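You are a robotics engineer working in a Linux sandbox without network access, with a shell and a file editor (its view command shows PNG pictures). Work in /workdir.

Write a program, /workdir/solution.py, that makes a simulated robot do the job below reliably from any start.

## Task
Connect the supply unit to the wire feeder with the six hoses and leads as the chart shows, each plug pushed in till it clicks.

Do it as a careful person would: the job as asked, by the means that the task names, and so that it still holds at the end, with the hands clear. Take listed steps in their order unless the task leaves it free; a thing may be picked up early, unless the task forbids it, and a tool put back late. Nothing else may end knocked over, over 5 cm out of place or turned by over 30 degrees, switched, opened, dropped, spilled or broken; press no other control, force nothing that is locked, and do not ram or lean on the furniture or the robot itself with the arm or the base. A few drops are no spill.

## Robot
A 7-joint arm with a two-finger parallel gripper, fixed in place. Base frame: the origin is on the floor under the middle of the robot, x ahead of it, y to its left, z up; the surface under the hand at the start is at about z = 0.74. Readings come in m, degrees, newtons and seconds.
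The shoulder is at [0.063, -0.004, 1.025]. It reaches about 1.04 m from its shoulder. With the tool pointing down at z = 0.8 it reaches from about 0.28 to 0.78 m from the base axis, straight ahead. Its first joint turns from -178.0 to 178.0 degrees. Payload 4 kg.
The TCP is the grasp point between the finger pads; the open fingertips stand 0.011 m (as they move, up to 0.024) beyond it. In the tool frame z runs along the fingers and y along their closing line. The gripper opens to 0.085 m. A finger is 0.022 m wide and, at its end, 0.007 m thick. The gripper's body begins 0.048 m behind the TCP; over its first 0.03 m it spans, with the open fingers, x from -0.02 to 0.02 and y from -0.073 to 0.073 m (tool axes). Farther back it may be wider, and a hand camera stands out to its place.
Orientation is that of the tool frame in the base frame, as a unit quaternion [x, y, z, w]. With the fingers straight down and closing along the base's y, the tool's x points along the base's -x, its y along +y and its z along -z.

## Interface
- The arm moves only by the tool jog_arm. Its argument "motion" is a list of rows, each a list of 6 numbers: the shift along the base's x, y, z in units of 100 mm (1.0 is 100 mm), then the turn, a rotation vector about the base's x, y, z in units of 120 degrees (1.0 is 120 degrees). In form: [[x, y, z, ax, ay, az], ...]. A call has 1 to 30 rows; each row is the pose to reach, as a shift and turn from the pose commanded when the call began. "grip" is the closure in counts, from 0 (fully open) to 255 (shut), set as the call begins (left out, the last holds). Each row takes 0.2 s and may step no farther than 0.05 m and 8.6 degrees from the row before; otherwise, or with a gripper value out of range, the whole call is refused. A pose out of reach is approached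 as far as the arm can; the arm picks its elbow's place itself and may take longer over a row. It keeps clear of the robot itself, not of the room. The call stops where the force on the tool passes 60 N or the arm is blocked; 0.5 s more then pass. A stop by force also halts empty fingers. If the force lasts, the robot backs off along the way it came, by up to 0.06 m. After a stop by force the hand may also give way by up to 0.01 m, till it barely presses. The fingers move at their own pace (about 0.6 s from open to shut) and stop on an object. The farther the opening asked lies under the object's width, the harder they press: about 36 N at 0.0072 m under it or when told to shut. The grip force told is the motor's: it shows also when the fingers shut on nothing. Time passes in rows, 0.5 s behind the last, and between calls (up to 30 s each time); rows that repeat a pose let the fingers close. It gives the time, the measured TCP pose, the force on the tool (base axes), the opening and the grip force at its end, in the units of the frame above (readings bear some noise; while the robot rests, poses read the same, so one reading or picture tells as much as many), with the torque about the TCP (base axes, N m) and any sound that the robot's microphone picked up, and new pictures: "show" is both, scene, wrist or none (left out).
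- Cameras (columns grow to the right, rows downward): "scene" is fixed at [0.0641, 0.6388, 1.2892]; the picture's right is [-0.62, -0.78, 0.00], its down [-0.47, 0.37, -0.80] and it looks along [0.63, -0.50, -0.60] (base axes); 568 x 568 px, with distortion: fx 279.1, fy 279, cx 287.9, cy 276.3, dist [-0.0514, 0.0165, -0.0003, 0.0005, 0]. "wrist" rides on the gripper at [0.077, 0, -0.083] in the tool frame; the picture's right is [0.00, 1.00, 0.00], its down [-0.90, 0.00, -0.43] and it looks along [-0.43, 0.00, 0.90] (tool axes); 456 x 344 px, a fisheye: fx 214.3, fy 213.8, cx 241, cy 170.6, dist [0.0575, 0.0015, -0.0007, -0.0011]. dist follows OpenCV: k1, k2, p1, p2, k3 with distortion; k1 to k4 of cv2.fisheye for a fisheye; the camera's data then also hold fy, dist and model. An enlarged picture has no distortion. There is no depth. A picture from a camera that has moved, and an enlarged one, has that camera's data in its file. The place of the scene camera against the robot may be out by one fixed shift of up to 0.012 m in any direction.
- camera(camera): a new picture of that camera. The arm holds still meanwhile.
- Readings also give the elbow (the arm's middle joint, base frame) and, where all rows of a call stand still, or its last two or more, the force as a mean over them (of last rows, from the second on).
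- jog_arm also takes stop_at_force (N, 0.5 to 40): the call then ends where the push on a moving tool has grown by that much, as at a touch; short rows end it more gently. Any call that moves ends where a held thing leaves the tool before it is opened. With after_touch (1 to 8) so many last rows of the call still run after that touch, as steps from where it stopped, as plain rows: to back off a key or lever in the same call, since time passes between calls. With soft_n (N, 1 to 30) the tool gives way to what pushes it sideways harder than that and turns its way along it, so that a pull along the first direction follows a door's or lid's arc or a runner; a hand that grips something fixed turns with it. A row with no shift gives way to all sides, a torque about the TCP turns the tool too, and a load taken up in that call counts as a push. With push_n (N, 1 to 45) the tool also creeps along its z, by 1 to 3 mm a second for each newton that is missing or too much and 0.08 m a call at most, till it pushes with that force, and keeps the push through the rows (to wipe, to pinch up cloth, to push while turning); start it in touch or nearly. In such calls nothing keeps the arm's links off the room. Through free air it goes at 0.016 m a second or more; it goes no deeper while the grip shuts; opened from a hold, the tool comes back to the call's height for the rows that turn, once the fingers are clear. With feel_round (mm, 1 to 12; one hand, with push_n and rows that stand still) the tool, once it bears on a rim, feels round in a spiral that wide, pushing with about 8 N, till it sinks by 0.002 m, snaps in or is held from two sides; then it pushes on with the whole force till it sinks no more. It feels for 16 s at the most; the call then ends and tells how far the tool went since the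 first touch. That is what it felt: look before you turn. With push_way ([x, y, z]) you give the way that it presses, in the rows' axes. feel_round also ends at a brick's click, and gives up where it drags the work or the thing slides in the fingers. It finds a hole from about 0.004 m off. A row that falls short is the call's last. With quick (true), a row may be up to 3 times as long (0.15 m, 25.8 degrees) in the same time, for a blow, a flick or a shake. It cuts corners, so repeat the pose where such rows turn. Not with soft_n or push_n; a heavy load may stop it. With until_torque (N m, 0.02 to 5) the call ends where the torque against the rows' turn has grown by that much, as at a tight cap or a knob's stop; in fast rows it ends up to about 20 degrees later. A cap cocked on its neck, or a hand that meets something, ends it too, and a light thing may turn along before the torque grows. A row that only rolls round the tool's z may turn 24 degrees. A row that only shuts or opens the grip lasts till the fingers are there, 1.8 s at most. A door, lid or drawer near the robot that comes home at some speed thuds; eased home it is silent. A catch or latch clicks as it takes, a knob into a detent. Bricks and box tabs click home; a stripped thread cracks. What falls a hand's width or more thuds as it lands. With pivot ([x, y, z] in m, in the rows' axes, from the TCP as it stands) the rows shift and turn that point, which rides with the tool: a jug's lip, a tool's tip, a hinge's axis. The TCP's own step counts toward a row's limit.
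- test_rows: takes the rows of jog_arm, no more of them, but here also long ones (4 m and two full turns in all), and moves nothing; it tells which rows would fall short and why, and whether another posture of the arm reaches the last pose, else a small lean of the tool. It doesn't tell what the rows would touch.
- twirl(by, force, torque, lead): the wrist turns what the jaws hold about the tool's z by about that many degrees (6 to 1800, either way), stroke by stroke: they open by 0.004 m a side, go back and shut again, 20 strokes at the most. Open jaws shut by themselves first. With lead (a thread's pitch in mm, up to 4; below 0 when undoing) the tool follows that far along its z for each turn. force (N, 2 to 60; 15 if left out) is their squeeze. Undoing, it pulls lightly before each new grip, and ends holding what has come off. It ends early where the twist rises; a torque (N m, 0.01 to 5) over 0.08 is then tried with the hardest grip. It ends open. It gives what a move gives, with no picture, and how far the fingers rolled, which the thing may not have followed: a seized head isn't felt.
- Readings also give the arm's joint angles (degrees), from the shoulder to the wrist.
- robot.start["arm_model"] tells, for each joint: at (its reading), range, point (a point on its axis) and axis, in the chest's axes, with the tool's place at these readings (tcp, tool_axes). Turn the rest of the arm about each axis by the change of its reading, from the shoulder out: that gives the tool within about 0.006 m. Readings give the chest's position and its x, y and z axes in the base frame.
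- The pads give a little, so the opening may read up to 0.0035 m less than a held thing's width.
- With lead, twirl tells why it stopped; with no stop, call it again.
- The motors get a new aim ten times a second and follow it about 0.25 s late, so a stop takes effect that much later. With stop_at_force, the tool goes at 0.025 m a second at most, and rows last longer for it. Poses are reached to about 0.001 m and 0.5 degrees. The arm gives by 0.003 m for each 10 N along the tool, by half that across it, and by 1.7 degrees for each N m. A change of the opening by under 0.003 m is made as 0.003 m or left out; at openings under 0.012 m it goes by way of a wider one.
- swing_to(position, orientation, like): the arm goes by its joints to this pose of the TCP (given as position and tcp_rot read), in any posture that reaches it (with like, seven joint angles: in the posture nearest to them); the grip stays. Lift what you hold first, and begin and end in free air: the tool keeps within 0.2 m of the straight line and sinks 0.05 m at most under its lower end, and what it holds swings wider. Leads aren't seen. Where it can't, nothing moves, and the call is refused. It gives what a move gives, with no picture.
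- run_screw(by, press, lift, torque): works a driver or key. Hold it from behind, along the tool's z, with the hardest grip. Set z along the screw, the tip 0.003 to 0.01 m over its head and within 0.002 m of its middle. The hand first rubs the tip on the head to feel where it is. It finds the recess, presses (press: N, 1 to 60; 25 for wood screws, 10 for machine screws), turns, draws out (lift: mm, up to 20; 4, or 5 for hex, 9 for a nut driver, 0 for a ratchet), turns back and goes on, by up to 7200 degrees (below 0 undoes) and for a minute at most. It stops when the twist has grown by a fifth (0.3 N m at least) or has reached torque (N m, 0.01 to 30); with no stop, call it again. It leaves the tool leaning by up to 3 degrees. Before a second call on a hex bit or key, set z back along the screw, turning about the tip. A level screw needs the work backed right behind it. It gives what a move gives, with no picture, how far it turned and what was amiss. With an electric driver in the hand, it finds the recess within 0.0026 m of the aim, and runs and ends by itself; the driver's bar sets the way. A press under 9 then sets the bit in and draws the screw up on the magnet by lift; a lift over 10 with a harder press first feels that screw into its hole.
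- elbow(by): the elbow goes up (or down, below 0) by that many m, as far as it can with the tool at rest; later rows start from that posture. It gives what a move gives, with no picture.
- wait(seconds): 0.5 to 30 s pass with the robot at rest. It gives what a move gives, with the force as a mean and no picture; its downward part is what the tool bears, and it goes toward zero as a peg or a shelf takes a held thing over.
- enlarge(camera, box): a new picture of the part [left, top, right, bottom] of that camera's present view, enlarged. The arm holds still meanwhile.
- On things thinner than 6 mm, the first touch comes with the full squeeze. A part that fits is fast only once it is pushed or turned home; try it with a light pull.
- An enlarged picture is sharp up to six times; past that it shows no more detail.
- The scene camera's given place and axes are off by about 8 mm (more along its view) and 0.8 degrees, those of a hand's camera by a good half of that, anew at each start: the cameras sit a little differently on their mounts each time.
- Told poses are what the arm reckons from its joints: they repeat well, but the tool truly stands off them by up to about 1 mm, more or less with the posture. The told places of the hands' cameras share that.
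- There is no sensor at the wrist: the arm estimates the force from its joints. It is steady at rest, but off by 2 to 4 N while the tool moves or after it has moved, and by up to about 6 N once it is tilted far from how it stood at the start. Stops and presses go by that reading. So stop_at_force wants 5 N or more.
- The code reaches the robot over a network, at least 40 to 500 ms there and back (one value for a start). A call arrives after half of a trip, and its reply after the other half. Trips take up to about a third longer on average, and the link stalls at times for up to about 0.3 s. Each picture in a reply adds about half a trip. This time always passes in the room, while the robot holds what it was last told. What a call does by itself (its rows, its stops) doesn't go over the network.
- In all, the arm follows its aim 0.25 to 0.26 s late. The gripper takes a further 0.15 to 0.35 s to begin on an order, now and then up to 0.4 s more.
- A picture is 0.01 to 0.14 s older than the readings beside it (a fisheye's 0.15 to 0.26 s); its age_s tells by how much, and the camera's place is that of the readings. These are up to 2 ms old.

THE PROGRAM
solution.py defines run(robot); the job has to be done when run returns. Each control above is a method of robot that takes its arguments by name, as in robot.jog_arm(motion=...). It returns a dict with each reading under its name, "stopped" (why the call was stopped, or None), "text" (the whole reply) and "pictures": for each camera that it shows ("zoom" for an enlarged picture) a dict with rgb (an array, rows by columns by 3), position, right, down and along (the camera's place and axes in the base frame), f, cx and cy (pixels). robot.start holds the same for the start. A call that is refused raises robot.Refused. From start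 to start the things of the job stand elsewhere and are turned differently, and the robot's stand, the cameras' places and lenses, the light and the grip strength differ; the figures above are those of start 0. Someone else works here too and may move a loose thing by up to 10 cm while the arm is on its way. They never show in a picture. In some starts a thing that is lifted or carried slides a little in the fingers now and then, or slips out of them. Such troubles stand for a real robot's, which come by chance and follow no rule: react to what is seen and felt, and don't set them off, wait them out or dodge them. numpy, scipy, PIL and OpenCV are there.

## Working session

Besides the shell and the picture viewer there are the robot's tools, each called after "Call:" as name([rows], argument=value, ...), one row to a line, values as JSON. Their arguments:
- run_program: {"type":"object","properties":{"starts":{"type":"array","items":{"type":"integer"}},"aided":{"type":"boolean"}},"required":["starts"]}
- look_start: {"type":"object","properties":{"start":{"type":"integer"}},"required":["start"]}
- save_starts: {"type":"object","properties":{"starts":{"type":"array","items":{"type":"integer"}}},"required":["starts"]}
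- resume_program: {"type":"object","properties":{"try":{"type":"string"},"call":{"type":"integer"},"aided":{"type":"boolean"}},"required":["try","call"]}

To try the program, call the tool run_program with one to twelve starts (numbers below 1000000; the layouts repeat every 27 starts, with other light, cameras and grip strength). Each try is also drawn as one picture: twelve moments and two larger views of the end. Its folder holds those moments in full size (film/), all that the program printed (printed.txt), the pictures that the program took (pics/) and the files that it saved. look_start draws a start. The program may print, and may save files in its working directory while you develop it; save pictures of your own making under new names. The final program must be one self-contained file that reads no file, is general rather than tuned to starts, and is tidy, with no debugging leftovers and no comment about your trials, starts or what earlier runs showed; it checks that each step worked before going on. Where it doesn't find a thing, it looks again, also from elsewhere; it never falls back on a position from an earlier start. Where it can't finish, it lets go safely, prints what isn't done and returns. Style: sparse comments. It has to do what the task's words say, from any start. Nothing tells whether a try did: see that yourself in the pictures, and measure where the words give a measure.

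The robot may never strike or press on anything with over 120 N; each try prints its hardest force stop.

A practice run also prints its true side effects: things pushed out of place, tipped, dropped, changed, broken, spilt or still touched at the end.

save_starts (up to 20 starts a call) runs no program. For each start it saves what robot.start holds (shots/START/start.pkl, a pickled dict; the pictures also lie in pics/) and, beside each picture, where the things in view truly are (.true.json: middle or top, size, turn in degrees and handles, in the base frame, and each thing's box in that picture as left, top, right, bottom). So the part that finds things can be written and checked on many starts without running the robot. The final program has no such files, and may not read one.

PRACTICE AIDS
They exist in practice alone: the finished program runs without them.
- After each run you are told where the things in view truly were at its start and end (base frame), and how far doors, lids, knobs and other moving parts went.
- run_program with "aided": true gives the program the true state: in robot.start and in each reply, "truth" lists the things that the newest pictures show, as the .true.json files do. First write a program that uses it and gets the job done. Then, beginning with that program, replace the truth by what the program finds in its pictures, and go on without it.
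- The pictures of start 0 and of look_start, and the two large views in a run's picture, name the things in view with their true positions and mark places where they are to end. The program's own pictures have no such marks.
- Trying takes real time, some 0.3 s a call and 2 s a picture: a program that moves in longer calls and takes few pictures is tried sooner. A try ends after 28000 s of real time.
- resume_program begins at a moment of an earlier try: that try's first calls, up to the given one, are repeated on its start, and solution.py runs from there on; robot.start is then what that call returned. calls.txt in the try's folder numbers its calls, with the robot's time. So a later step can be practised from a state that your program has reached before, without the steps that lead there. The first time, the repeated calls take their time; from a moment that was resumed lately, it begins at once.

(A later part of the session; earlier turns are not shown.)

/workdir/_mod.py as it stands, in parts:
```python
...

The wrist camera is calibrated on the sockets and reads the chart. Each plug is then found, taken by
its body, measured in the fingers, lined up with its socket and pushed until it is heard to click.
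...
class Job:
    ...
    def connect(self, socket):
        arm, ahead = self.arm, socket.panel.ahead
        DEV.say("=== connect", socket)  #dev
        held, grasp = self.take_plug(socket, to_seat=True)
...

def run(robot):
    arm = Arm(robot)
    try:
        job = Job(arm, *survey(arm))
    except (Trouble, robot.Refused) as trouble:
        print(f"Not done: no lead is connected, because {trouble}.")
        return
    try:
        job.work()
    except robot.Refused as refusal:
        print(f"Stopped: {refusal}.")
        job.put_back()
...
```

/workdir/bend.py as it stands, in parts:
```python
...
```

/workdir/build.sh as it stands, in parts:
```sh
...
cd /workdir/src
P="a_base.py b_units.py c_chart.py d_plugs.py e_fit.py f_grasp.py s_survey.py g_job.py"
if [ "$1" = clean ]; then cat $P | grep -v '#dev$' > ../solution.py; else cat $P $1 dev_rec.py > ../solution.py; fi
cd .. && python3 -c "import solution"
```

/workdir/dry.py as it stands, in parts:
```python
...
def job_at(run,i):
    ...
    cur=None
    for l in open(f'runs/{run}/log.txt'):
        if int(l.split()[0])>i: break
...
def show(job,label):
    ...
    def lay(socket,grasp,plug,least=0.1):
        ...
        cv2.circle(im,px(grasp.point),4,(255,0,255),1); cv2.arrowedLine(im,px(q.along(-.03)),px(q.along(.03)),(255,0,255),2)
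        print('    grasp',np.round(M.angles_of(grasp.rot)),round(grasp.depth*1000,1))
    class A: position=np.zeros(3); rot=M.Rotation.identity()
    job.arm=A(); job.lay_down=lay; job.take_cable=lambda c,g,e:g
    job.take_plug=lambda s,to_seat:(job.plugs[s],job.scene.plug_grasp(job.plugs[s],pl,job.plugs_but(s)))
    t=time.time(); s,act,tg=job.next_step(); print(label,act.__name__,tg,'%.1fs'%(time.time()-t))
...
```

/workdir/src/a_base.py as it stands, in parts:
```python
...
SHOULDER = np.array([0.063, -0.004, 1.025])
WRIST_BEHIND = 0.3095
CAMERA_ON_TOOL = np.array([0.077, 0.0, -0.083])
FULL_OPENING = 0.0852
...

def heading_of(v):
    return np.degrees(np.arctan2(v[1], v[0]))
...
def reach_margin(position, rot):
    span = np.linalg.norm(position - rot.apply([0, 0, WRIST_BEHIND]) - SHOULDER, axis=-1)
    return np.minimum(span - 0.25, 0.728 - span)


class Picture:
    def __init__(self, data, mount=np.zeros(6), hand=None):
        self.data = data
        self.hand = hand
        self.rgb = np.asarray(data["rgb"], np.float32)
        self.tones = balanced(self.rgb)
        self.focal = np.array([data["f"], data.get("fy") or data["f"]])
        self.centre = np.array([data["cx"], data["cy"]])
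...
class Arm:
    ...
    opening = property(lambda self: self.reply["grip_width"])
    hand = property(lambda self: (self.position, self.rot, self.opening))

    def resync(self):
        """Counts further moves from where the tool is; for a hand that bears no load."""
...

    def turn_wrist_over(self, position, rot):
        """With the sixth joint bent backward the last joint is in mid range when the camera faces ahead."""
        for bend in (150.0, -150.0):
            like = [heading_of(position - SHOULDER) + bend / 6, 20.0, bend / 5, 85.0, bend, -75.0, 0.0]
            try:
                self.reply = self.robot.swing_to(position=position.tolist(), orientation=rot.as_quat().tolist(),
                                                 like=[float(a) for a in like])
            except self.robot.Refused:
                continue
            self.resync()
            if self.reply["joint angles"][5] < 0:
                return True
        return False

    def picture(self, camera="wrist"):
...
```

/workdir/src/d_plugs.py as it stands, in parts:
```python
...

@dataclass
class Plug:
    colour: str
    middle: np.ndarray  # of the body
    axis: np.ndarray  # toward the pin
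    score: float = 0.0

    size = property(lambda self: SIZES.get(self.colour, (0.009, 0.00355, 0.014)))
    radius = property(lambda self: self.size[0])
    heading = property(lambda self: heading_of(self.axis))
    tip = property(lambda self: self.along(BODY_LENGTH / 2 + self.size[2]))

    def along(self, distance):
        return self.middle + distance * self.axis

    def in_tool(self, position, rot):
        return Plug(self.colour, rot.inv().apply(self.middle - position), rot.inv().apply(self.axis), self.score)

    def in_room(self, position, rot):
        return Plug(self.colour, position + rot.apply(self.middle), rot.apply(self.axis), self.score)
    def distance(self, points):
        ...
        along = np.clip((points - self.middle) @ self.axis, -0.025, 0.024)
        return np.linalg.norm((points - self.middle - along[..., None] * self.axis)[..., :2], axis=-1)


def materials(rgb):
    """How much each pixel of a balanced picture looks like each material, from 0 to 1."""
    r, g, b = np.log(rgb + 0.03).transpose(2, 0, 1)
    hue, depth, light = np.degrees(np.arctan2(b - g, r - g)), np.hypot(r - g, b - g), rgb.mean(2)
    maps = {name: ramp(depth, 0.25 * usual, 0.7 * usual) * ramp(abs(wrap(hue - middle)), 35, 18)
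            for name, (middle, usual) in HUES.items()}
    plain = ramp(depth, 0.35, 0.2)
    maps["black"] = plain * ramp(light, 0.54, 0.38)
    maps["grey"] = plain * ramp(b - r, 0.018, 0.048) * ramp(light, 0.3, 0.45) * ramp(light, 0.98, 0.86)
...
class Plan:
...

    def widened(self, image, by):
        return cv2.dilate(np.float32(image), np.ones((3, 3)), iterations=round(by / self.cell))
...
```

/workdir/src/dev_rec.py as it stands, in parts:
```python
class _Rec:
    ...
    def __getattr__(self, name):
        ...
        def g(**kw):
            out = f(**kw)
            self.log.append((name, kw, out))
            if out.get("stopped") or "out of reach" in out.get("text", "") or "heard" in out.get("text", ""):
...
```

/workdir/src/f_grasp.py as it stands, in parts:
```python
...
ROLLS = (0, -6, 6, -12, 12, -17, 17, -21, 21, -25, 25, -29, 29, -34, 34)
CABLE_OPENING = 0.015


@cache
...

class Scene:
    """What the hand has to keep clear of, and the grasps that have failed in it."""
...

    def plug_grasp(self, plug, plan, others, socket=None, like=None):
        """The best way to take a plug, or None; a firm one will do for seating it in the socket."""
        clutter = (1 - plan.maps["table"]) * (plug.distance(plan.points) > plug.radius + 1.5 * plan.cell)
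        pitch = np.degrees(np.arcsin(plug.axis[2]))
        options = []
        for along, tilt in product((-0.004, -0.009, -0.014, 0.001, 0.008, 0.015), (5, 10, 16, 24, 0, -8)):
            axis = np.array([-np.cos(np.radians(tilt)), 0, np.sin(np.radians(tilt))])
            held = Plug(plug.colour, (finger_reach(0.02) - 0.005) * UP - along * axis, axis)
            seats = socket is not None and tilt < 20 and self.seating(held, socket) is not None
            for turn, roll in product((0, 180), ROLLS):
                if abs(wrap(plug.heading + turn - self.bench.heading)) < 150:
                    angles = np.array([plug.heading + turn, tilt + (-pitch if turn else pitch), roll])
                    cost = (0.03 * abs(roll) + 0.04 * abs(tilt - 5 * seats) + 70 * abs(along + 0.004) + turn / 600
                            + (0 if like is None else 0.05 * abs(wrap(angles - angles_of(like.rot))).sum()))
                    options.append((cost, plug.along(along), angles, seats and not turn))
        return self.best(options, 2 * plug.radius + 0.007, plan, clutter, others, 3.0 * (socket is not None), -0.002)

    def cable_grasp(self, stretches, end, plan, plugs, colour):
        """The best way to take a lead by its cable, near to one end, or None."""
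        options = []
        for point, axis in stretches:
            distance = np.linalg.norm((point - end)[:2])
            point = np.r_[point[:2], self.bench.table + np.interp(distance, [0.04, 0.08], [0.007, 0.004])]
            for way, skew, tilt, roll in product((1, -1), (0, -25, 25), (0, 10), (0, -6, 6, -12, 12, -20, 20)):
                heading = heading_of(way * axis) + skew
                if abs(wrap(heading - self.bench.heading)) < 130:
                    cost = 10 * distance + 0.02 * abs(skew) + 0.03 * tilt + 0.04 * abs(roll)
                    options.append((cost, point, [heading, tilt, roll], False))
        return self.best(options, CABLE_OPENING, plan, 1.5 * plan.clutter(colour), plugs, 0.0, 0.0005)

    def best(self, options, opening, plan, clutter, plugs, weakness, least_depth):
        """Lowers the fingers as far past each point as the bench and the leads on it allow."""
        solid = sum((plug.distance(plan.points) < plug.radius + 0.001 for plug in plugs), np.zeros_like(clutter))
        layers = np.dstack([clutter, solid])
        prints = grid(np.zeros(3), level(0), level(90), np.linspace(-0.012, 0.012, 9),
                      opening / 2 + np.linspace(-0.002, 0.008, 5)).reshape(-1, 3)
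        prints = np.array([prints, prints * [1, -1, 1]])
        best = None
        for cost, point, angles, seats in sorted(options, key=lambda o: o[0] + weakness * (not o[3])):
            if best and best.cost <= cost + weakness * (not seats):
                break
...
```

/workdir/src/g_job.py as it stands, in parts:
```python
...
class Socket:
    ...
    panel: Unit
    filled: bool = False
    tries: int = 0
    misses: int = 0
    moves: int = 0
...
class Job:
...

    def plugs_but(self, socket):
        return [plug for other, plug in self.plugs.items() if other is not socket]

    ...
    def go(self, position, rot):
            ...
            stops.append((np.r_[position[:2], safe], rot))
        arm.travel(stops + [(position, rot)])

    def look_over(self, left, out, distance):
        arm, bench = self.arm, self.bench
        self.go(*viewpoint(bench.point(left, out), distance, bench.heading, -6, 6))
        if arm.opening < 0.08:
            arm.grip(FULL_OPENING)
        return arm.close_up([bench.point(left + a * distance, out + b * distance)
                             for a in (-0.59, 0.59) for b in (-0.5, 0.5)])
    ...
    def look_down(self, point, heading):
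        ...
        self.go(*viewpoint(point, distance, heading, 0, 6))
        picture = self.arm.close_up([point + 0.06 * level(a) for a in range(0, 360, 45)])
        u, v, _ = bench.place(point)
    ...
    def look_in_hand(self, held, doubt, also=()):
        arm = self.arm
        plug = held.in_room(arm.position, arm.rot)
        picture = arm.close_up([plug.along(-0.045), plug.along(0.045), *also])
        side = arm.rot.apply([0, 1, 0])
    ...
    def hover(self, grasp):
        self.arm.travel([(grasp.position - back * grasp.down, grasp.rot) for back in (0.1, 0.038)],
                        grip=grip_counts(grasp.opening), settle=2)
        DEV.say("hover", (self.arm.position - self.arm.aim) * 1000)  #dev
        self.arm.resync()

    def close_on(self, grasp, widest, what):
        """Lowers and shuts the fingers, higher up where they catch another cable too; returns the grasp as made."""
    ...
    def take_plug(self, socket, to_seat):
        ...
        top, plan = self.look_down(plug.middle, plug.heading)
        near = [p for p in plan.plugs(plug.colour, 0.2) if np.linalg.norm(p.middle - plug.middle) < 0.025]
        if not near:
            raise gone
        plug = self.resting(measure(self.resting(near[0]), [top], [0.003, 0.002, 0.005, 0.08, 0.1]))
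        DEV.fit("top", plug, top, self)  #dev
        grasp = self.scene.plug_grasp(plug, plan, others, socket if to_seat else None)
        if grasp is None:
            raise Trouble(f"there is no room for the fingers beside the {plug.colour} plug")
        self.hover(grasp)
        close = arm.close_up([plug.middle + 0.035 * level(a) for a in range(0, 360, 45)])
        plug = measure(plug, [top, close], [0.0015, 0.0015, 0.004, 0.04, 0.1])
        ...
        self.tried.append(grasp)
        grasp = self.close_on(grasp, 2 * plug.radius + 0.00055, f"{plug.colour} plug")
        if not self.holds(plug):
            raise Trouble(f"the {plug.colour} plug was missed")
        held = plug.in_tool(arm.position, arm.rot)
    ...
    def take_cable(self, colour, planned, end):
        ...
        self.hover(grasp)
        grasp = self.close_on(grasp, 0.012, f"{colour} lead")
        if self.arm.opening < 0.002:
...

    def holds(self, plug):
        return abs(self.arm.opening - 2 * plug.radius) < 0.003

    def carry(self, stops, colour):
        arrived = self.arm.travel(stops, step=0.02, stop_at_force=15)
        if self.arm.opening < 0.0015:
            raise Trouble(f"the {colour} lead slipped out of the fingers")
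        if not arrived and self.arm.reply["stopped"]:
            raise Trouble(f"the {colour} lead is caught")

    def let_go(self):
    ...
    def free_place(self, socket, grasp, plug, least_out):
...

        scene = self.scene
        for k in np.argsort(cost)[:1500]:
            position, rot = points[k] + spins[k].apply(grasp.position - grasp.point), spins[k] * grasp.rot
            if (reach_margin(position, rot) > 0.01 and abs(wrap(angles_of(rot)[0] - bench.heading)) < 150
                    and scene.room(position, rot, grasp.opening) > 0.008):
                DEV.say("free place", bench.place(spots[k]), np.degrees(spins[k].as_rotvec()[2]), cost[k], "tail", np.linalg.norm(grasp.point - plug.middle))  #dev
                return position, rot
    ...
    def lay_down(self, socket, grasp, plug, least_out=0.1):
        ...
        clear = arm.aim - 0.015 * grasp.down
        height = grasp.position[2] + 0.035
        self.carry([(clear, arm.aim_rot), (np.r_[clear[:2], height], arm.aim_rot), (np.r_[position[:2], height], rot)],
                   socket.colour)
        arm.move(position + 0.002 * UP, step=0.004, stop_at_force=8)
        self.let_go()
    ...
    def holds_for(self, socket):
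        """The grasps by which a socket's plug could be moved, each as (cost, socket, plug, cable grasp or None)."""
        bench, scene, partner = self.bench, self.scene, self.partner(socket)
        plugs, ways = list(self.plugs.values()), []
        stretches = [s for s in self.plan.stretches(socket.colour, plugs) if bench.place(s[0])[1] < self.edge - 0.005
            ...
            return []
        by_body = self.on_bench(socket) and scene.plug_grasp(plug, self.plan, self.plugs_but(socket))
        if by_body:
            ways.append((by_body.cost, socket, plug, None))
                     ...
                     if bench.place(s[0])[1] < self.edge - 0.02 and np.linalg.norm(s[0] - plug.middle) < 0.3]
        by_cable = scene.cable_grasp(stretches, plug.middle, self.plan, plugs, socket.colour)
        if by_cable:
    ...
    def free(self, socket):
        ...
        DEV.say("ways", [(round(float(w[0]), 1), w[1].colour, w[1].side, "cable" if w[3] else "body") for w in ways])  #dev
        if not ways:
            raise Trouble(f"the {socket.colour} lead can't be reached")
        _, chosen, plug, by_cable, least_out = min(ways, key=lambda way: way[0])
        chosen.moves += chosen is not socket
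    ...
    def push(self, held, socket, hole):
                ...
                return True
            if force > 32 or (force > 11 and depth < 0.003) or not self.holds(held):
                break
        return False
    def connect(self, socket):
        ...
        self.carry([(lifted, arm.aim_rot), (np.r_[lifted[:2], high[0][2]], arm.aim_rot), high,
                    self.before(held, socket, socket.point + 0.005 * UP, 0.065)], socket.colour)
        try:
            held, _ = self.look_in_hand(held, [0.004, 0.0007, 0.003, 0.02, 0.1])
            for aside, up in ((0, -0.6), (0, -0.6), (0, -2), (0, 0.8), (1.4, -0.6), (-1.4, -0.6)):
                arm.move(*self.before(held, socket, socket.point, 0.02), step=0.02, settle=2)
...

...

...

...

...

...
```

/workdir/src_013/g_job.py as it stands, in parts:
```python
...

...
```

View /workdir/v/a.png

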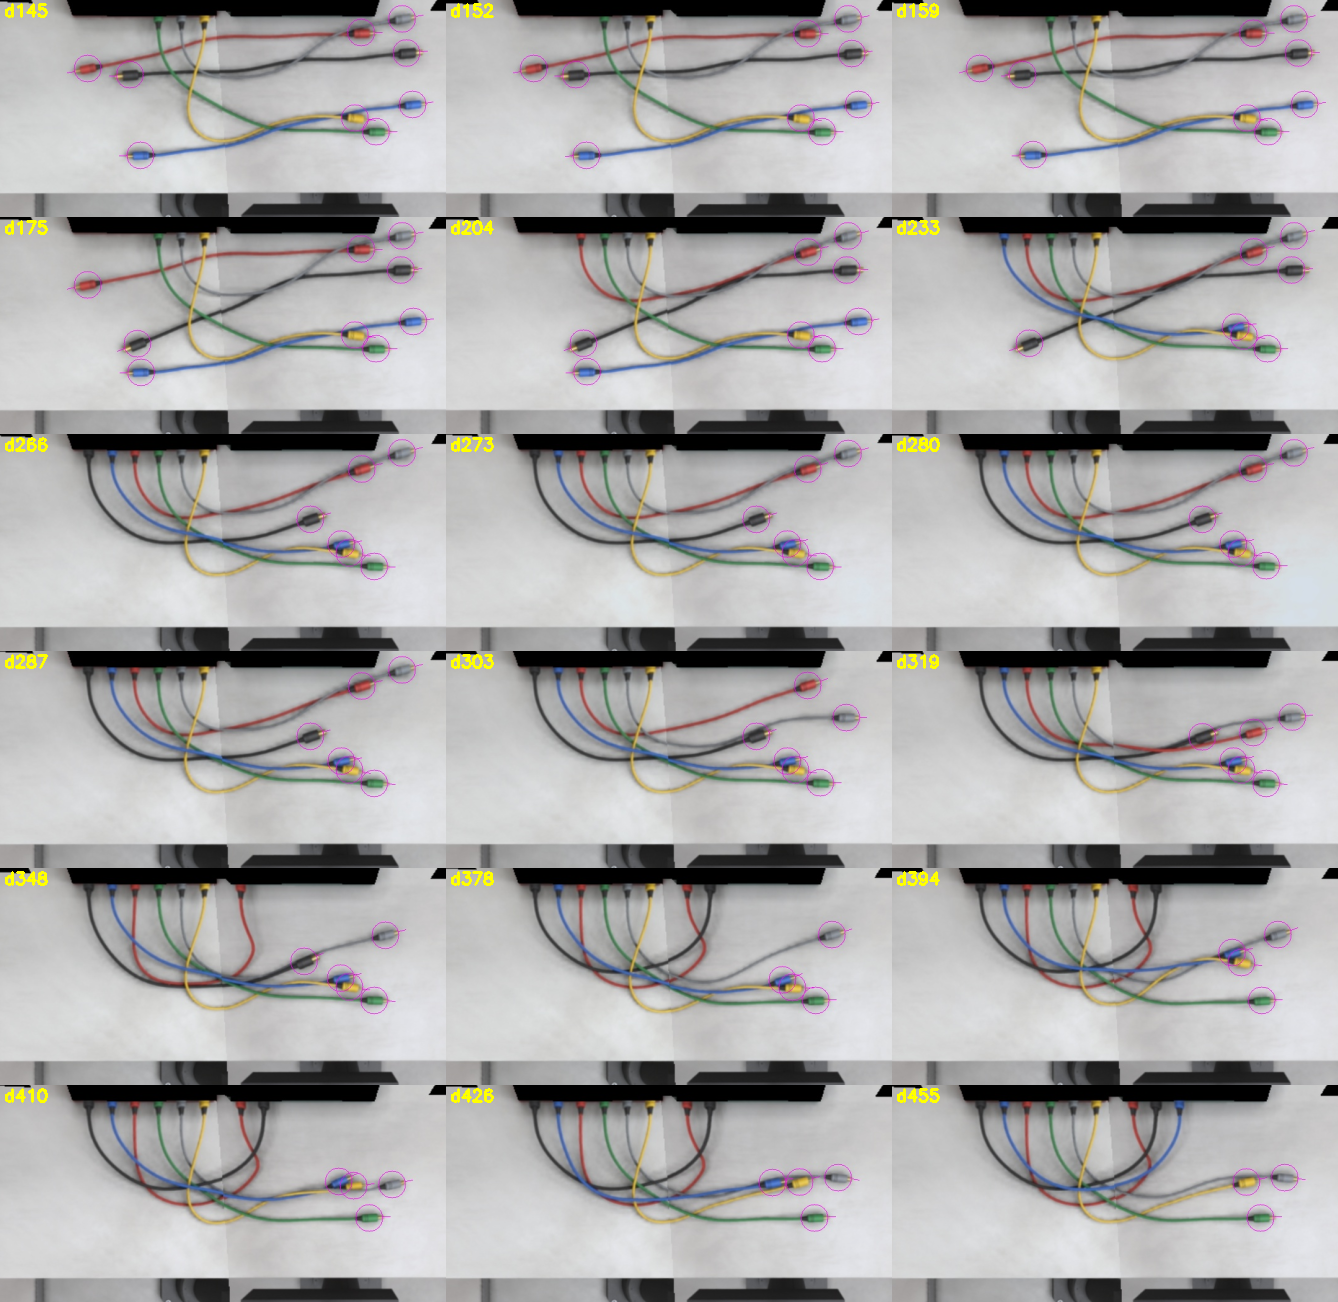

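```bash
cd /workdir && for s in 5 7 13 16 19 24 25 26 2 15; do d=runs/014_start$s; echo $s $(stat -c %y $(ls -tr $d/d*_plan.jpg | head -1) | cut -c12-19) $(stat -c %y $d/log.txt | cut -c12-19); done; nproc; du -sh runs; df -h /workdir | tail -1
cp -r src src_014
```

```text
5 15:33:27 15:58:47
7 15:33:21 15:57:42
13 15:34:55 16:20:15
16 15:34:09 18:34:43
19 15:32:20 15:57:46
24 15:32:11 15:57:48
25 15:31:24 16:03:26
26 15:31:58 16:04:08
2 15:33:14 15:57:42
15 15:33:08 15:56:48
2
2.4G	runs
/dev/vda        252G  3.8G   78G   5% /
```

```bash
cd /workdir && python3 - <<'E'
import re
def sub(f, pairs):
    s=open('src/'+f).read()
    for a,b in pairs:
        assert s.count(a)==1,(f,s.count(a),a)
        s=s.replace(a,b)
    open('src/'+f,'w').write(s)

sub('a_base.py',[
("WRIST_BEHIND = 0.3095\n","UPPER_ARM, FOREARM, WRIST_BEHIND = 0.4208, 0.3143, 0.3095\n"),
('''    return np.minimum(span - 0.25, 0.728 - span)
''','''    return np.minimum(span - 0.25, 0.728 - span)


def flip_risk(position, rot):
    """From 0 to 1; the wrist may flip over where the tool comes into line with the forearm."""
    wrist = position - rot.apply([0, 0, WRIST_BEHIND]) - SHOULDER
    span = np.linalg.norm(wrist, axis=-1)
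    forearm = np.arccos(np.clip((span ** 2 + FOREARM ** 2 - UPPER_ARM ** 2) / (2 * span * FOREARM), -1, 1))
    return ramp(np.degrees(np.arccos((rot.apply(UP) * unit(wrist)).sum(-1)) - forearm), 5, -10)
'''),
('''    hand = property(lambda self: (self.position, self.rot, self.opening))
''','''    hand = property(lambda self: (self.position, self.rot, self.opening))
    wrist_back = property(lambda self: self.reply["joint angles"][5] < 0)
'''),
('''    def turn_wrist_over(self, position, rot):
        """With the sixth joint bent backward the last joint is in mid range when the camera faces ahead."""
        for bend in (150.0, -150.0):
            like = [heading_of(position - SHOULDER) + bend / 6, 20.0, bend / 5, 85.0, bend, -75.0, 0.0]
            try:
                self.reply = self.robot.swing_to(position=position.tolist(), orientation=rot.as_quat().tolist(),
                                                 like=[float(a) for a in like])
            except self.robot.Refused:
                continue
            self.resync()
            if self.reply["joint angles"][5] < 0:
                return True
        return False
''','''    def turn_wrist_over(self):
        """With the sixth joint bent backward the last joint is in mid range when the camera faces ahead."""
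        places = [SHOULDER + out * level(self.forward + aside) + rise * UP
                  for out, aside, rise in ((0.36, 12, 0.08), (0.4, 0, 0.14), (0.34, 24, 0.18))]
        if self.aim[2] < SHOULDER[2] - 0.03:
            self.move(places[0], attitude(self.forward - 90 * np.sign(self.reply["joint angles"][6])))
        for place, twist in product(places, (150.0, -150.0)):
            like = [float(heading_of(place - SHOULDER)) + twist / 6, 20.0, twist / 5, 85.0, twist, -75.0, 0.0]
            try:
                self.reply = self.robot.swing_to(position=place.tolist(), like=like,
                                                 orientation=attitude(self.forward).as_quat().tolist())
            except self.robot.Refused:
                continue
            self.resync()
            if self.wrist_back:
                return

    def visit(self, *stops, **options):
        """Takes the empty hand through free air, and once more if the wrist has flipped on the way."""
        self.travel(stops, **options)
        if not self.wrist_back:
            DEV.say("WRIST FLIPPED", self.reply["joint angles"])  #dev
            self.turn_wrist_over()
            self.move(*stops[-1], **options)
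'''),
])

sub('s_survey.py',[
('''    toward = heading_of(bench.origin - SHOULDER)
    if not any(arm.turn_wrist_over(SHOULDER + out * level(toward) + rise * UP, attitude(bench.heading))
               for out, rise in ((0.36, 0.08), (0.4, 0.14), (0.34, 0.18))):
        print("The wrist could not be turned over; going on as it is.")
''','''    arm.turn_wrist_over()
'''),
("arm.move(*camera_at(place, attitude(guess.heading, 33)))","arm.visit(camera_at(place, attitude(guess.heading, 33)))"),
("arm.move(*Bench(units).view(*view), settle=2)","arm.visit(Bench(units).view(*view), settle=2)"),
("arm.move(*viewpoint(panel.middle + aside * panel.left, 0.3 + aside, panel.heading, 36, 14))","arm.visit(viewpoint(panel.middle + aside * panel.left, 0.3 + aside, panel.heading, 36, 14))"),
("arm.move(*bench.view(aside, out, height, 0, tilt))","arm.visit(bench.view(aside, out, height, 0, tilt))"),
])

sub('d_plugs.py',[
('''        return np.linalg.norm((points - self.middle - along[..., None] * self.axis)[..., :2], axis=-1)
''','''        return np.linalg.norm((points - self.middle - along[..., None] * self.axis)[..., :2], axis=-1)

    def covers(self, points):
        """Whether a finger coming down on each point would land on the plug."""
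        radius, pin, length = self.size
        half, offset = BODY_LENGTH / 2, points - self.middle
        across = np.interp(offset @ level(self.heading),
                           [-half - BOOT_LENGTH, -half - 0.002, -half, half + 0.001, half + 0.002, half + length],
                           [0.004, 0.006, radius + 0.001, radius + 0.001, pin - 0.001, pin - 0.001], left=0, right=0)
        return abs(offset @ level(self.heading + 90)) < across
'''),
])

s=open('src/f_grasp.py').read()
a=s.index('@dataclass\nclass Grasp'); b=s.index('class Scene')
s=s[:a]+'''@dataclass
class Grasp:
    point: np.ndarray
    rot: Rotation
    width: float  # of what is to lie between the fingers
    depth: float  # of the fingertips past the point
    seats: bool
    cost: float

    opening = property(lambda self: opening_for(self.width))
    down = property(lambda self: self.rot.apply(UP))
    position = property(lambda self: self.point + (self.depth - finger_reach(self.opening)) * self.down)
    firm = property(lambda self: self.seats and self.depth > FIRM_DEPTH)

    def raised(self, by):
        return replace(self, depth=self.depth - by)


'''+s[b:]
s=s.replace('''CABLE_OPENING = 0.015

''','''CABLE_WIDTH = 0.01


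def opening_for(width):
    return max(width + (0.007 if width > 0.015 else 0.005), 0.0125)


@cache
def finger_prints(opening):
    """Points under each fingertip, in the tool's axes."""
    points = grid(np.zeros(3), level(0), level(90), np.linspace(-0.012, 0.012, 9),
                  opening / 2 + np.linspace(-0.002, 0.008, 5)).reshape(-1, 3)
    return np.array([points, points * [1, -1, 1]])

''')
a=s.index('    def plug_grasp')
s=s[:a]+'''    def plug_grasp(self, plug, plan, others, socket=None, like=None):
        """The best way to take a plug by its body or else its pin, or None; a firm one will do for the socket."""
        clutter = (1 - plan.maps["table"]) * (plug.distance(plan.points) > plug.radius + 1.5 * plan.cell)
        pitch = np.degrees(np.arcsin(plug.axis[2]))
        holds = []
        for along, tilt in product((-0.004, -0.009, -0.014, 0.001, 0.008, 0.015), (5, 10, 16, 24, 0, -8)):
            axis = np.array([-np.cos(np.radians(tilt)), 0, np.sin(np.radians(tilt))])
            held = Plug(plug.colour, (finger_reach(0.02) - 0.005) * UP - along * axis, axis)
            seats = socket is not None and tilt < 20 and self.seating(held, socket) is not None
            holds.append((0.04 * abs(tilt - 5 * seats) + 70 * abs(along + 0.004), along, tilt, 2 * plug.radius, seats))
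        holds += [(1.8 + 150 * out, BODY_LENGTH / 2 + 0.0135 + out, 0, 2 * plug.size[1], False) for out in (0, 0.003)]
        options = []
        for (cost, along, tilt, width, seats), turn, roll in product(holds, (0, 180), ROLLS):
            if abs(wrap(plug.heading + turn - self.bench.heading)) < 150 and (like is None or width == like.width):
                angles = np.array([plug.heading + turn, tilt + (-pitch if turn else pitch), roll])
                cost += 0.03 * abs(roll) + turn / 600
                cost += 0 if like is None else 0.05 * abs(wrap(angles - angles_of(like.rot))).sum()
                options.append((cost, plug.along(along), angles, width, seats and not turn))
        return self.best(options, plan, clutter, others, 3.0 * (socket is not None), -0.002)

    def cable_grasp(self, stretches, end, plan, plugs, colour):
        """The best way to take a lead by its cable, near to one end, or None."""
        options = []
        for point, axis in stretches:
            distance = np.linalg.norm((point - end)[:2])
            point = np.r_[point[:2], self.bench.table + np.interp(distance, [0.04, 0.08], [0.007, 0.004])]
            for way, skew, tilt, roll in product((1, -1), (0, -25, 25), (0, 10), (0, -6, 6, -12, 12, -20, 20)):
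                heading = heading_of(way * axis) + skew
                if abs(wrap(heading - self.bench.heading)) < 130:
                    cost = 10 * distance + 0.02 * abs(skew) + 0.03 * tilt + 0.04 * abs(roll)
                    options.append((cost, point, [heading, tilt, roll], CABLE_WIDTH, False))
        return self.best(options, plan, 1.5 * plan.clutter(colour), plugs, 0.0, 0.0005)

    def best(self, options, plan, clutter, plugs, weakness, least_depth):
        """Lowers the fingers as far past each point as the bench and the leads on it allow."""
        layers = np.dstack([clutter, sum((plug.covers(plan.points) for plug in plugs), np.zeros_like(clutter))])
        best = None
        for cost, point, angles, width, seats in sorted(options, key=lambda o: o[0] + weakness * (not o[-1])):
            if best and best.cost <= cost + weakness * (not seats):
                break
            rot, opening = attitude(*angles), opening_for(width)
            axes = rot.as_matrix()
            crowded, blocked = plan.at(layers, point + finger_prints(opening) @ axes.T).mean(1).max(0)
            lowest = point[2] - self.bench.table - abs(axes[2, :2]) @ [0.011, opening / 2 + 0.007]
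            depth = min((lowest - (0.0048 if crowded > 0.12 else 0.0006)) / -axes[2, 2], FULL_DEPTH)
            if depth < least_depth or blocked > 0.04:
                continue
            grasp = Grasp(point, rot, width, depth, seats, cost + 400 * (FULL_DEPTH - depth) + 2 * crowded)
            grasp.cost += weakness * (not grasp.firm) + 1.5 * flip_risk(grasp.position, rot) + sum(
                1.5 * ramp(np.linalg.norm(other.point - point) + 0.04 * (other.rot.inv() * rot).magnitude(), 0.03, 0)
                for other in self.failed)
            if ((best is None or grasp.cost < best.cost) and reach_margin(grasp.position, rot) > 0.006
                    and reach_margin(grasp.position - 0.04 * grasp.down, rot) > 0.002
                    and self.room(grasp.position, rot, opening) > 0.003):
                best = grasp
        return best
'''
open('src/f_grasp.py','w').write(s)

sub('g_job.py',[
('''    filled: bool = False
''','''    filled: bool = False
    cramped: bool = False  # a close look showed no room for the fingers at its plug
'''),
('''        arm.travel(stops + [(position, rot)])
''','''        arm.visit(*stops, (position, rot))
'''),
('''        self.arm.travel([(grasp.position - back * grasp.down, grasp.rot) for back in (0.1, 0.038)],
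                        grip=grip_counts(grasp.opening), settle=2)
''','''        if not self.arm.travel([(grasp.position - back * grasp.down, grasp.rot) for back in (0.1, 0.038)],
                               grip=grip_counts(grasp.opening), settle=2):
            self.tried.append(grasp)
            raise Trouble("the hand did not get over the place to grasp")
'''),
('''        grasp = self.scene.plug_grasp(plug, plan, others, socket if to_seat else None)
        if grasp is None:
''','''        others = [plan.plug_near(other, 0.006, 0.4) or other for other in others if other.distance(plug.middle) < 0.07]
        grasp = self.scene.plug_grasp(plug, plan, others, socket if to_seat else None)
        if grasp is None:
            socket.cramped = True
'''),
('''        near = [p for p in plan.plugs(plug.colour, 0.2) if np.linalg.norm(p.middle - plug.middle) < 0.025]
        if not near:
            raise gone
        plug = self.resting(measure(self.resting(near[0]), [top], [0.003, 0.002, 0.005, 0.08, 0.1]))
''','''        plug = plan.plug_near(plug, 0.025, 0.2)
        if plug is None:
            raise gone
        plug = self.resting(measure(self.resting(plug), [top], [0.003, 0.002, 0.005, 0.08, 0.1]))
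'''),
('''        grasp = self.close_on(grasp, 2 * plug.radius + 0.00055, f"{plug.colour} plug")
        if not self.holds(plug):
''','''        grasp = self.close_on(grasp, f"{plug.colour} plug")
        if not self.holds(grasp.width):
'''),
('''    def close_on(self, grasp, widest, what):''','''    def close_on(self, grasp, what):'''),
('''        arm = self.arm
        DEV.say("grasp", angles_of(grasp.rot), grasp.cost, grasp.firm, grasp.depth, self.bench.place(grasp.position))  #dev
''','''        arm, widest = self.arm, grasp.width + 0.00055
        DEV.say("grasp", angles_of(grasp.rot), grasp.cost, grasp.firm, "width", grasp.width, grasp.depth, self.bench.place(grasp.position))  #dev
'''),
('''self.close_on(grasp, 0.012, f"{colour} lead")''','''self.close_on(grasp, f"{colour} lead")'''),
('''    def holds(self, plug):
        return abs(self.arm.opening - 2 * plug.radius) < 0.003

    def carry(self, stops, colour):
        arrived = self.arm.travel(stops, step=0.02, stop_at_force=15)
''','''    def holds(self, width):
        return abs(self.arm.opening - width) < 0.003

    def carry(self, stops, colour, force):
        arrived = self.arm.travel(stops, step=0.02, stop_at_force=force)
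'''),
('''        if not arrived and self.arm.reply["stopped"]:
            raise Trouble(f"the {colour} lead is caught")
''','''        if not arrived:
            raise Trouble(f"the {colour} lead could not be carried all the way")
'''),
('''        scene = self.scene
        for k in np.argsort(cost)[:1500]:
            position, rot = points[k] + spins[k].apply(grasp.position - grasp.point), spins[k] * grasp.rot
            if (reach_margin(position, rot) > 0.01 and abs(wrap(angles_of(rot)[0] - bench.heading)) < 150
                    and scene.room(position, rot, grasp.opening) > 0.008):
''','''        upright = replace(grasp, rot=attitude(*angles_of(grasp.rot)[:2]))
        positions, rots = points + spins.apply(upright.position - upright.point), spins * upright.rot
        cost += 2 * flip_risk(positions, rots) + 100 * (reach_margin(positions, rots) < 0.01)
        scene = self.scene
        for k in np.argsort(cost)[:1500]:
            position, rot = positions[k], rots[k]
            if (reach_margin(position, rot) > 0.01 and abs(wrap(angles_of(rot)[0] - bench.heading)) < 150
                    and scene.room(position, rot, grasp.opening) > 0.008):
'''),
('''        height = grasp.position[2] + 0.035
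        self.carry([(clear, arm.aim_rot), (np.r_[clear[:2], height], arm.aim_rot), (np.r_[position[:2], height], rot)],
                   socket.colour)
''','''        height = grasp.position[2] + 0.035
        self.carry([(clear, arm.aim_rot), (np.r_[clear[:2], height], arm.aim_rot), (np.r_[position[:2], height], rot)],
                   socket.colour, 10)
'''),
('''        by_body = self.on_bench(socket) and scene.plug_grasp(plug, self.plan, self.plugs_but(socket))
''','''        by_body = self.grasp_for(socket, to_seat=False)
'''),
('''        if not ways:
''','''        if not ways:
            socket.tries += 3
'''),
('''or not self.holds(held):
                break''','''or not self.holds(2 * held.radius):
                break'''),
('''self.before(held, socket, socket.point + 0.005 * UP, 0.065)], socket.colour)
        try:
''','''self.before(held, socket, socket.point + 0.005 * UP, 0.065)], socket.colour, 14)
        if not arm.wrist_back:
            raise Trouble("the wrist has flipped over")
        try:
'''),
('''                arm.move(*self.before(held, socket, socket.point, 0.02), step=0.02, settle=2)
                if not self.holds(held):
                    raise Trouble(f"the {socket.colour} plug slipped out of the fingers")
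''','''                arrived = arm.move(*self.before(held, socket, socket.point, 0.02), step=0.02, settle=2)
                if not self.holds(grasp.width):
                    raise Trouble(f"the {socket.colour} plug slipped out of the fingers")
                if not arrived:
                    raise Trouble(f"the {socket.colour} plug could not be brought to its socket")
'''),
('''        grasp = Grasp(plug.along(-0.004), rot, 2 * plug.radius + 0.007, FULL_DEPTH, True, 0.0)
        self.hover(grasp)
        self.close_on(grasp, 2 * plug.radius + 0.002, f"{plug.colour} plug")
''','''        grasp = Grasp(plug.along(-0.004), rot, 2 * plug.radius, FULL_DEPTH, True, 0.0)
        self.hover(grasp)
        self.close_on(grasp, f"{plug.colour} plug")
'''),
('''                plug = measure(home, [picture], [0.004, 0.001, 0.001, 0.03, 0.05], seated=True)
''','''                plug = measure(home, [picture], [0.006, 0.001, 0.0015, 0.04, 0.07], seated=True)
'''),
('''                socket.filled = plug.score > 0.4 and out < 0.002
                if socket.filled or plug.score <= 0.4 or presses[socket] == 2:
''','''                socket.filled = plug.score > 0.5 and out < 0.0015
                if socket.filled or plug.score <= 0.5 or presses[socket] == 2:
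'''),
('''            self.go(*viewpoint(np.mean([home.middle for home in homes], 0), 0.24, self.bench.heading, 8, 6))
            if self.arm.opening < 0.08:
                self.arm.grip(FULL_OPENING)
            picture = self.arm.close_up([home.along(-0.01) + 0.04 * level(a) for home in homes for a in range(0, 360, 45)])
''','''            self.go(*viewpoint(np.mean([home.middle for home in homes], 0), 0.24, self.bench.heading, 8, 6))
            self.open_wide()
            picture = self.arm.close_up([ring_round(home.along(-0.01), 0.04) for home in homes])
'''),
('''        if arm.opening < 0.08:
            arm.grip(FULL_OPENING)
        return''','''        self.open_wide()
        return'''),
('''    def look_over(self, left, out, distance):
''','''    def open_wide(self):
        if self.arm.opening < 0.08:
            self.arm.grip(FULL_OPENING)

    def look_over(self, left, out, distance):
'''),
("self.arm.close_up([point + 0.06 * level(a) for a in range(0, 360, 45)])","self.arm.close_up(ring_round(point, 0.06))"),
("arm.close_up([plug.middle + 0.035 * level(a) for a in range(0, 360, 45)])","arm.close_up(ring_round(plug.middle, 0.035))"),
('''    def firm_grasp(self, socket):
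        grasp = self.on_bench(socket) and self.scene.plug_grasp(
            self.plugs[socket], self.plan, self.plugs_but(socket), socket)
        return grasp if grasp and grasp.firm else None

    def next_step(self):
        """The innermost empty socket of either unit, with what to do for it and to which socket's plug."""
        choices = []
''','''    def grasp_for(self, socket, to_seat):
        if socket.cramped or not self.on_bench(socket):
            return None
        grasp = self.scene.plug_grasp(self.plugs[socket], self.plan, self.plugs_but(socket), socket if to_seat else None)
        return grasp if grasp and (grasp.firm or not to_seat) else None

    def hangs(self, socket):
        if socket in self.plugs:
            return not self.on_bench(socket)
        return any(0 < self.edge - self.bench.place(point)[1] < 0.025
                   for point, _ in self.plan.stretches(socket.colour, list(self.plugs.values())))

    def wedged(self, socket):
        if socket not in self.plugs:
            return False
        u, v, _ = self.bench.place(self.plugs[socket].middle)
        return v < 0.06 and abs(u) < 0.32 and not self.grasp_for(socket, to_seat=False)

    def next_step(self):
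        """The socket to work for, what to do, and to which socket's plug.

        First come plugs that hang over the edge or lie against a unit, then the innermost empty socket of either unit.
        """
        for urgent, socket in product((self.hangs, self.wedged), self.sockets):
            if not socket.filled and socket.moves < 4 and socket.tries < MOST_TRIES and urgent(socket):
                return socket, self.free, socket
        choices = []
'''),
("not self.firm_grasp(other))):","not self.grasp_for(other, to_seat=True))):"),
("self.in_the_way(socket), self.firm_grasp(socket)","self.in_the_way(socket), self.grasp_for(socket, to_seat=True)"),
('''        return min(choices, key=lambda choice: choice[0])[1:] if choices else None
''','''        return min(choices, key=lambda choice: choice[0])[1:]
'''),
('''                socket, action, target = self.next_step()
                socket.tries += 1
                target.misses = 0 if self.attempt(action, target) else target.misses + 1
''','''                self.step()
'''),
('''    def work(self):
''','''    def step(self):
        socket, action, target = self.next_step()
        socket.tries += 1
        if self.attempt(action, target):
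            target.misses = 0
            for other in self.sockets:
                other.cramped = False
        else:
            target.misses += 1
            if action == self.connect:
                self.inspect([target])

    def work(self):
'''),
('''                socket.tries, socket.moves = MOST_TRIES // 2, 0
''','''                socket.tries, socket.moves, socket.cramped = MOST_TRIES // 2, 0, False
'''),
('''            while any(not s.filled and s.tries < MOST_TRIES for s in self.sockets):
                self.overview()
                self.step()
''','''            while self.open_sockets():
                self.overview()
                if self.open_sockets():
                    self.step()
'''),
('''[s for s in self.sockets if s.side == side and not s.filled and s.tries < MOST_TRIES][:1]''','''[s for s in self.open_sockets() if s.side == side][:1]'''),
('''product((self.hangs, self.wedged), self.sockets):
            if not socket.filled and socket.moves < 4 and socket.tries < MOST_TRIES and urgent(socket):''','''product((self.hangs, self.wedged), self.open_sockets()):
            if socket.moves < 4 and urgent(socket):'''),
('''    def plugs_but(self, socket):
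''','''    def open_sockets(self):
        return [s for s in self.sockets if not s.filled and s.tries < MOST_TRIES]

    def plugs_but(self, socket):
'''),
('''        bench, scene, partner = self.bench, self.scene, self.partner(socket)
''','''        bench, partner = self.bench, self.partner(socket)
'''),
('''        by_cable = scene.cable_grasp(stretches''','''        by_cable = self.scene.cable_grasp(stretches'''),
])
sub('a_base.py',[('''def heading_of(v):''','''def ring_round(point, radius):
    return [point + radius * level(heading) for heading in range(0, 360, 45)]


def heading_of(v):''')])
sub('d_plugs.py',[('''    def widened(self, image, by):''','''    def plug_near(self, plug, within, least):
        return next((found for found in self.plugs(plug.colour, least)
                     if np.linalg.norm((found.middle - plug.middle)[:2]) < within), None)

    def widened(self, image, by):''')])
sub('dev_rec.py',[('''            out = f(**kw)
''','''            if len(self.log) > 1100: raise RuntimeError("dev call cap")
            out = f(**kw)
''')])
E
./build.sh && sed -i 's/    job.take_plug=lambda s,to_seat:(job.plugs\[s\],job.scene.plug_grasp(job.plugs\[s\],pl,job.plugs_but(s)))/    job.take_plug=lambda s,to_seat:(job.plugs[s],job.scene.plug_grasp(job.plugs[s],pl,job.plugs_but(s)))/; s/round(grasp.depth\*1000,1))/round(grasp.depth*1000,1),"width",grasp.width)/' dry.py && python3 dry.py 014_start26:378 014_start26:409 014_start25:378 014_start25:394 014_start25:266 014_start5:27 014_start16:27 13 014_start19:27 2>&1 | cut -c1-220
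```

```text
014_start26:378 free the green plug in socket 5 of the wire feeder 0.2s
    --- free the green plug in socket 5 of the wire feeder [-0.331  0.201  0.009]
    ways [(1.4, 'green', 1, 'body'), (4.5, 'green', 1, 'cable'), (8.7, 'grey', 1, 'body'), (9.8, 'grey', 1, 'cable')]
    free place [-0.332  0.156  0.009] 7.896 0.22504112 tail 0.015
    grasp [-87.  -0.   0.] 5.5 width 0.018
    0.5s
014_start26:409 free the green plug in socket 5 of the wire feeder 0.2s
    --- free the green plug in socket 5 of the wire feeder [-0.331  0.108  0.009]
    ways [(1.4, 'green', 1, 'body'), (4.2, 'green', 1, 'cable'), (5.9, 'grey', 1, 'body'), (10.5, 'grey', 1, 'cable')]
    free place [-0.32   0.192  0.009] -15.336 0.42533627 tail 0.015
    grasp [-66.  -0.   0.] 5.5 width 0.018
    0.5s
014_start25:378 free the blue plug in socket 3 of the wire feeder 0.2s
    --- free the blue plug in socket 3 of the wire feeder [-0.244  0.208  0.009]
    ways [(2.3, 'blue', 1, 'body'), (4.7, 'blue', 1, 'cable'), (5.4, 'yellow', 1, 'body'), (8.1, 'yellow', 1, 'cable')]
    free place [-0.248  0.168  0.009] 6.994 0.29291695 tail 0.034
    grasp [-72.  -0.   0.] 5.5 width 0.0071
    0.5s
014_start25:394 free the blue plug in socket 3 of the wire feeder 0.2s
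    --- free the blue plug in socket 3 of the wire feeder [-0.251  0.149  0.009]
    ways [(2.9, 'blue', 1, 'body'), (5.1, 'blue', 1, 'cable'), (4.0, 'grey', 1, 'body'), (7.0, 'grey', 1, 'cable'), (5.3, 'yellow', 1, 'body'), (9.3, 'yellow', 1, 'cable')]
    free place [-0.248  0.108  0.009] 7.197 0.20756567 tail 0.03
    grasp [-78.  -0.   0.] 4.2 width 0.0071
    0.7s
014_start25:266 connect the red plug in socket 1 of the wire feeder 0.3s
    0.3s
014_start5:27 free the grey plug in socket 5 of the supply unit 0.2s
    --- free the grey plug in socket 5 of the supply unit [0.228 0.015 0.009]
    ways [(6.6, 'red', 0, 'body'), (6.0, 'grey', 1, 'body')]
    free place [-0.32   0.228  0.009] -29.55 1.2363298 tail 0.004
    grasp [-90.  -0.   0.] 5.5 width 0.018
    1.4s
014_start16:27 free the blue plug in socket 3 of the wire feeder 0.0s
    --- free the blue plug in socket 3 of the wire feeder [-0.127  0.395  0.009]
    ways [(4.0, 'blue', 1, 'cable')]
    free place [-0.152  0.3    0.009] 39.483 0.8712099 tail 0.055
    grasp [48. -0.  6.] 3.8 width 0.01
    0.2s
13 free the green plug in socket 5 of the wire feeder 0.1s
    --- free the green plug in socket 5 of the wire feeder False
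    ways [(6.0, 'green', 1, 'cable')]
    free place [-0.212  0.288  0.009] 22.983 0.95730937 tail 0.109
    grasp [17. -0. -6.] 1.9 width 0.01
    0.3s
014_start19:27 free the grey plug in socket 5 of the supply unit 0.1s
    --- free the grey plug in socket 5 of the supply unit [0.222 0.015 0.009]
    ways [(9.0, 'black', 0, 'body'), (8.2, 'black', 0, 'cable'), (6.0, 'grey', 1, 'body')]
    free place [-0.32   0.264  0.009] -34.843 1.2130231 tail 0.004
    grasp [-90.  -0.   0.] 5.5 width 0.018
    1.2s
```

View /workdir/v/a.png

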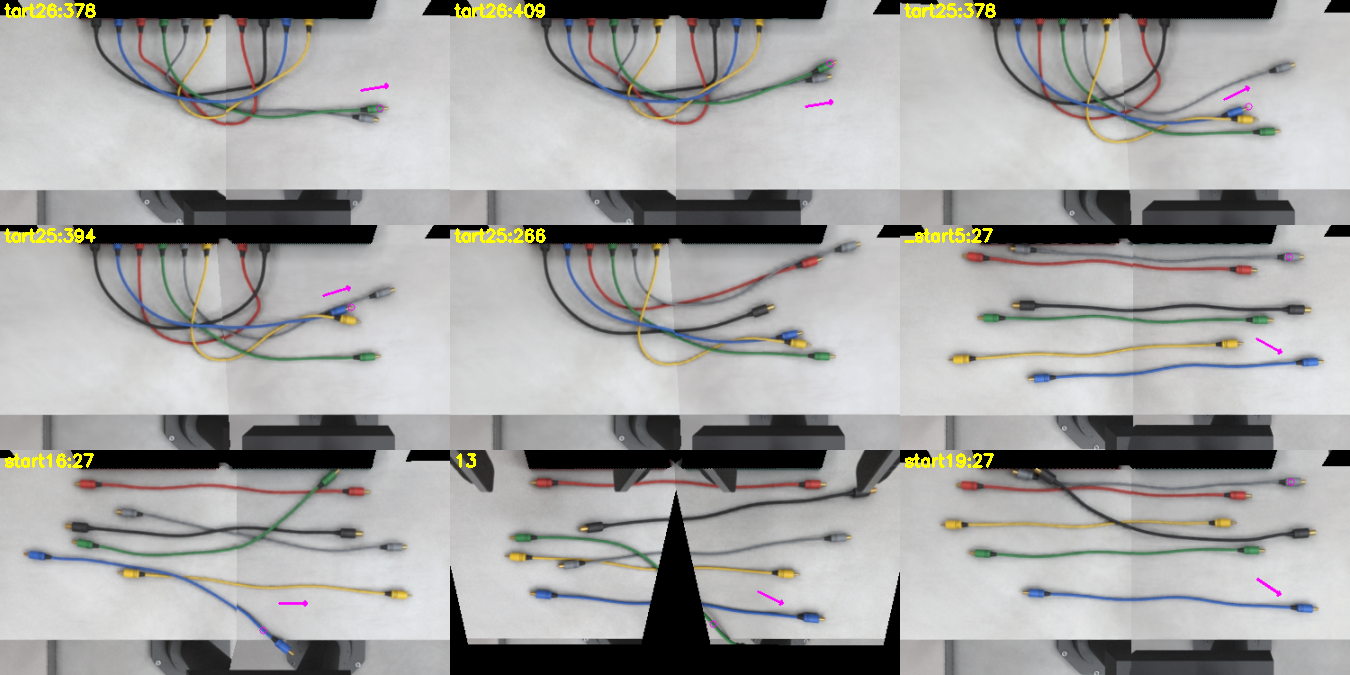

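```bash
cd /workdir && grep -E "===|push|snap" runs/014_start7/log.txt | sed -n 1,34p | cut -c1-100; cat > mkresume.py <<'E'
"""mkresume.py RUN CALL 'python body using job, arm'  -> src/t_resume.py and builds"""
import sys,subprocess
run,call,body=sys.argv[1],int(sys.argv[2]),sys.argv[3]
txt=open(f'runs/{run}/log.txt').read().splitlines()
l=[x for x in txt if 'calibrated' in x][0]
mount=[float(x) for x in l.split('[')[1].split(']')[0].split()]
units=l[l.index('[Unit'):].replace('array','np.array')
filled=[];cur=None
for l in txt:
    if int(l.split()[0])>call: break
    if '=== connect' in l: cur=l.split('connect ')[1].strip()
    if 'snap' in l and cur: filled.append(cur)
open('src/t_resume.py','w').write(f'''

def run(robot):
    robot.start = dict(robot.start, pictures=robot.camera(camera="wrist")["pictures"])
    arm = Arm(robot); arm.mount = np.array({mount})
    bench = Bench({units}); arm.forward = bench.heading
    DEV.say("calibrated", arm.mount, 0, 0, bench.units)
    job = Job(arm, bench, dict(black=(0,1),blue=(1,2),red=(2,0),green=(3,4),grey=(4,5),yellow=(5,3)))
    for s in job.sockets: s.filled = str(s) in {filled}
    S = {{(s.colour, s.side): s for s in job.sockets}}
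'''+''.join('    '+x+'\n' for x in body.splitlines()))
subprocess.run(['./build.sh','t_resume.py'])
E
```

```text
27 === connect the red plug in socket 1 of the wire feeder
41   push -0.7001 [-0.535 -0.281 0.316]
42   push -0.0009287 [-0.197 -3.8 -0.0843]
43   push 3.599 [-0.028 -5.1 -0.0993]
44   push 3.099 [-0.0696 -7.7 0.201]
45   push 5.4 [0.0694 -9 -0.0708]
46   push 8.2 [0.0687 -9.8 -0.114]
47   push 11.9 [-0.132 -10.5 -0.187]
48   ! jog_arm None ['heard: snap']
48   push 9.699 [0.125 -15 -0.313]
56 === connect the yellow plug in socket 6 of the supply unit
69   push -0.2 [-0.576 -0.237 -0.379]
70   push 1.463e-05 [-0.478 -3.9 -0.379]
71   push 1.4 [-0.562 -5.5 -0.681]
72   push 4.9 [-0.28 -6.7 -0.831]
73   push 5.3 [-0.482 -10 -0.831]
74   push 7.6 [-0.382 -10.5 -0.907]
75   push 12.2 [-0.383 -11.4 -0.983]
76   push 16.6 [-0.526 -12.1 -0.933]
77   push 20.5 [-0.383 -12.4 -0.887]
78   ! jog_arm None ['heard: snap']
78   push 16.6 [-0.444 -16.3 -1.1]
102 === connect the black plug in socket 2 of the wire feeder
115   push -0.2005 [-0.363 -0.266 0.068]
116   push -0.7997 [-0.266 -4.3 -0.132]
117   push 2.3 [-0.267 -5.6 -0.282]
118   push 4.4 [-0.268 -6.7 -0.182]
119   push 3.001 [-0.27 -10.3 -0.307]
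120   push 6.901 [-0.244 -11.3 -0.282]
121   push 9.601 [-0.245 -11.9 -0.332]
122   push 14.3 [-0.161 -12.9 -0.356]
123   ! jog_arm None ['heard: snap']
123   push 9.901 [-0.29 -17 -0.381]
131 === connect the blue plug in socket 3 of the wire feeder
```

```bash
cd /workdir && python3 mkresume.py 014_start7 74 'job.let_go()
job.inspect([S["yellow",0]])
DEV.say("filled", S["yellow",0].filled)
job.inspect([S["yellow",0], S["grey",0], S["red",1]])
print(open("log.txt").read())'
```

```text
(no output)
```

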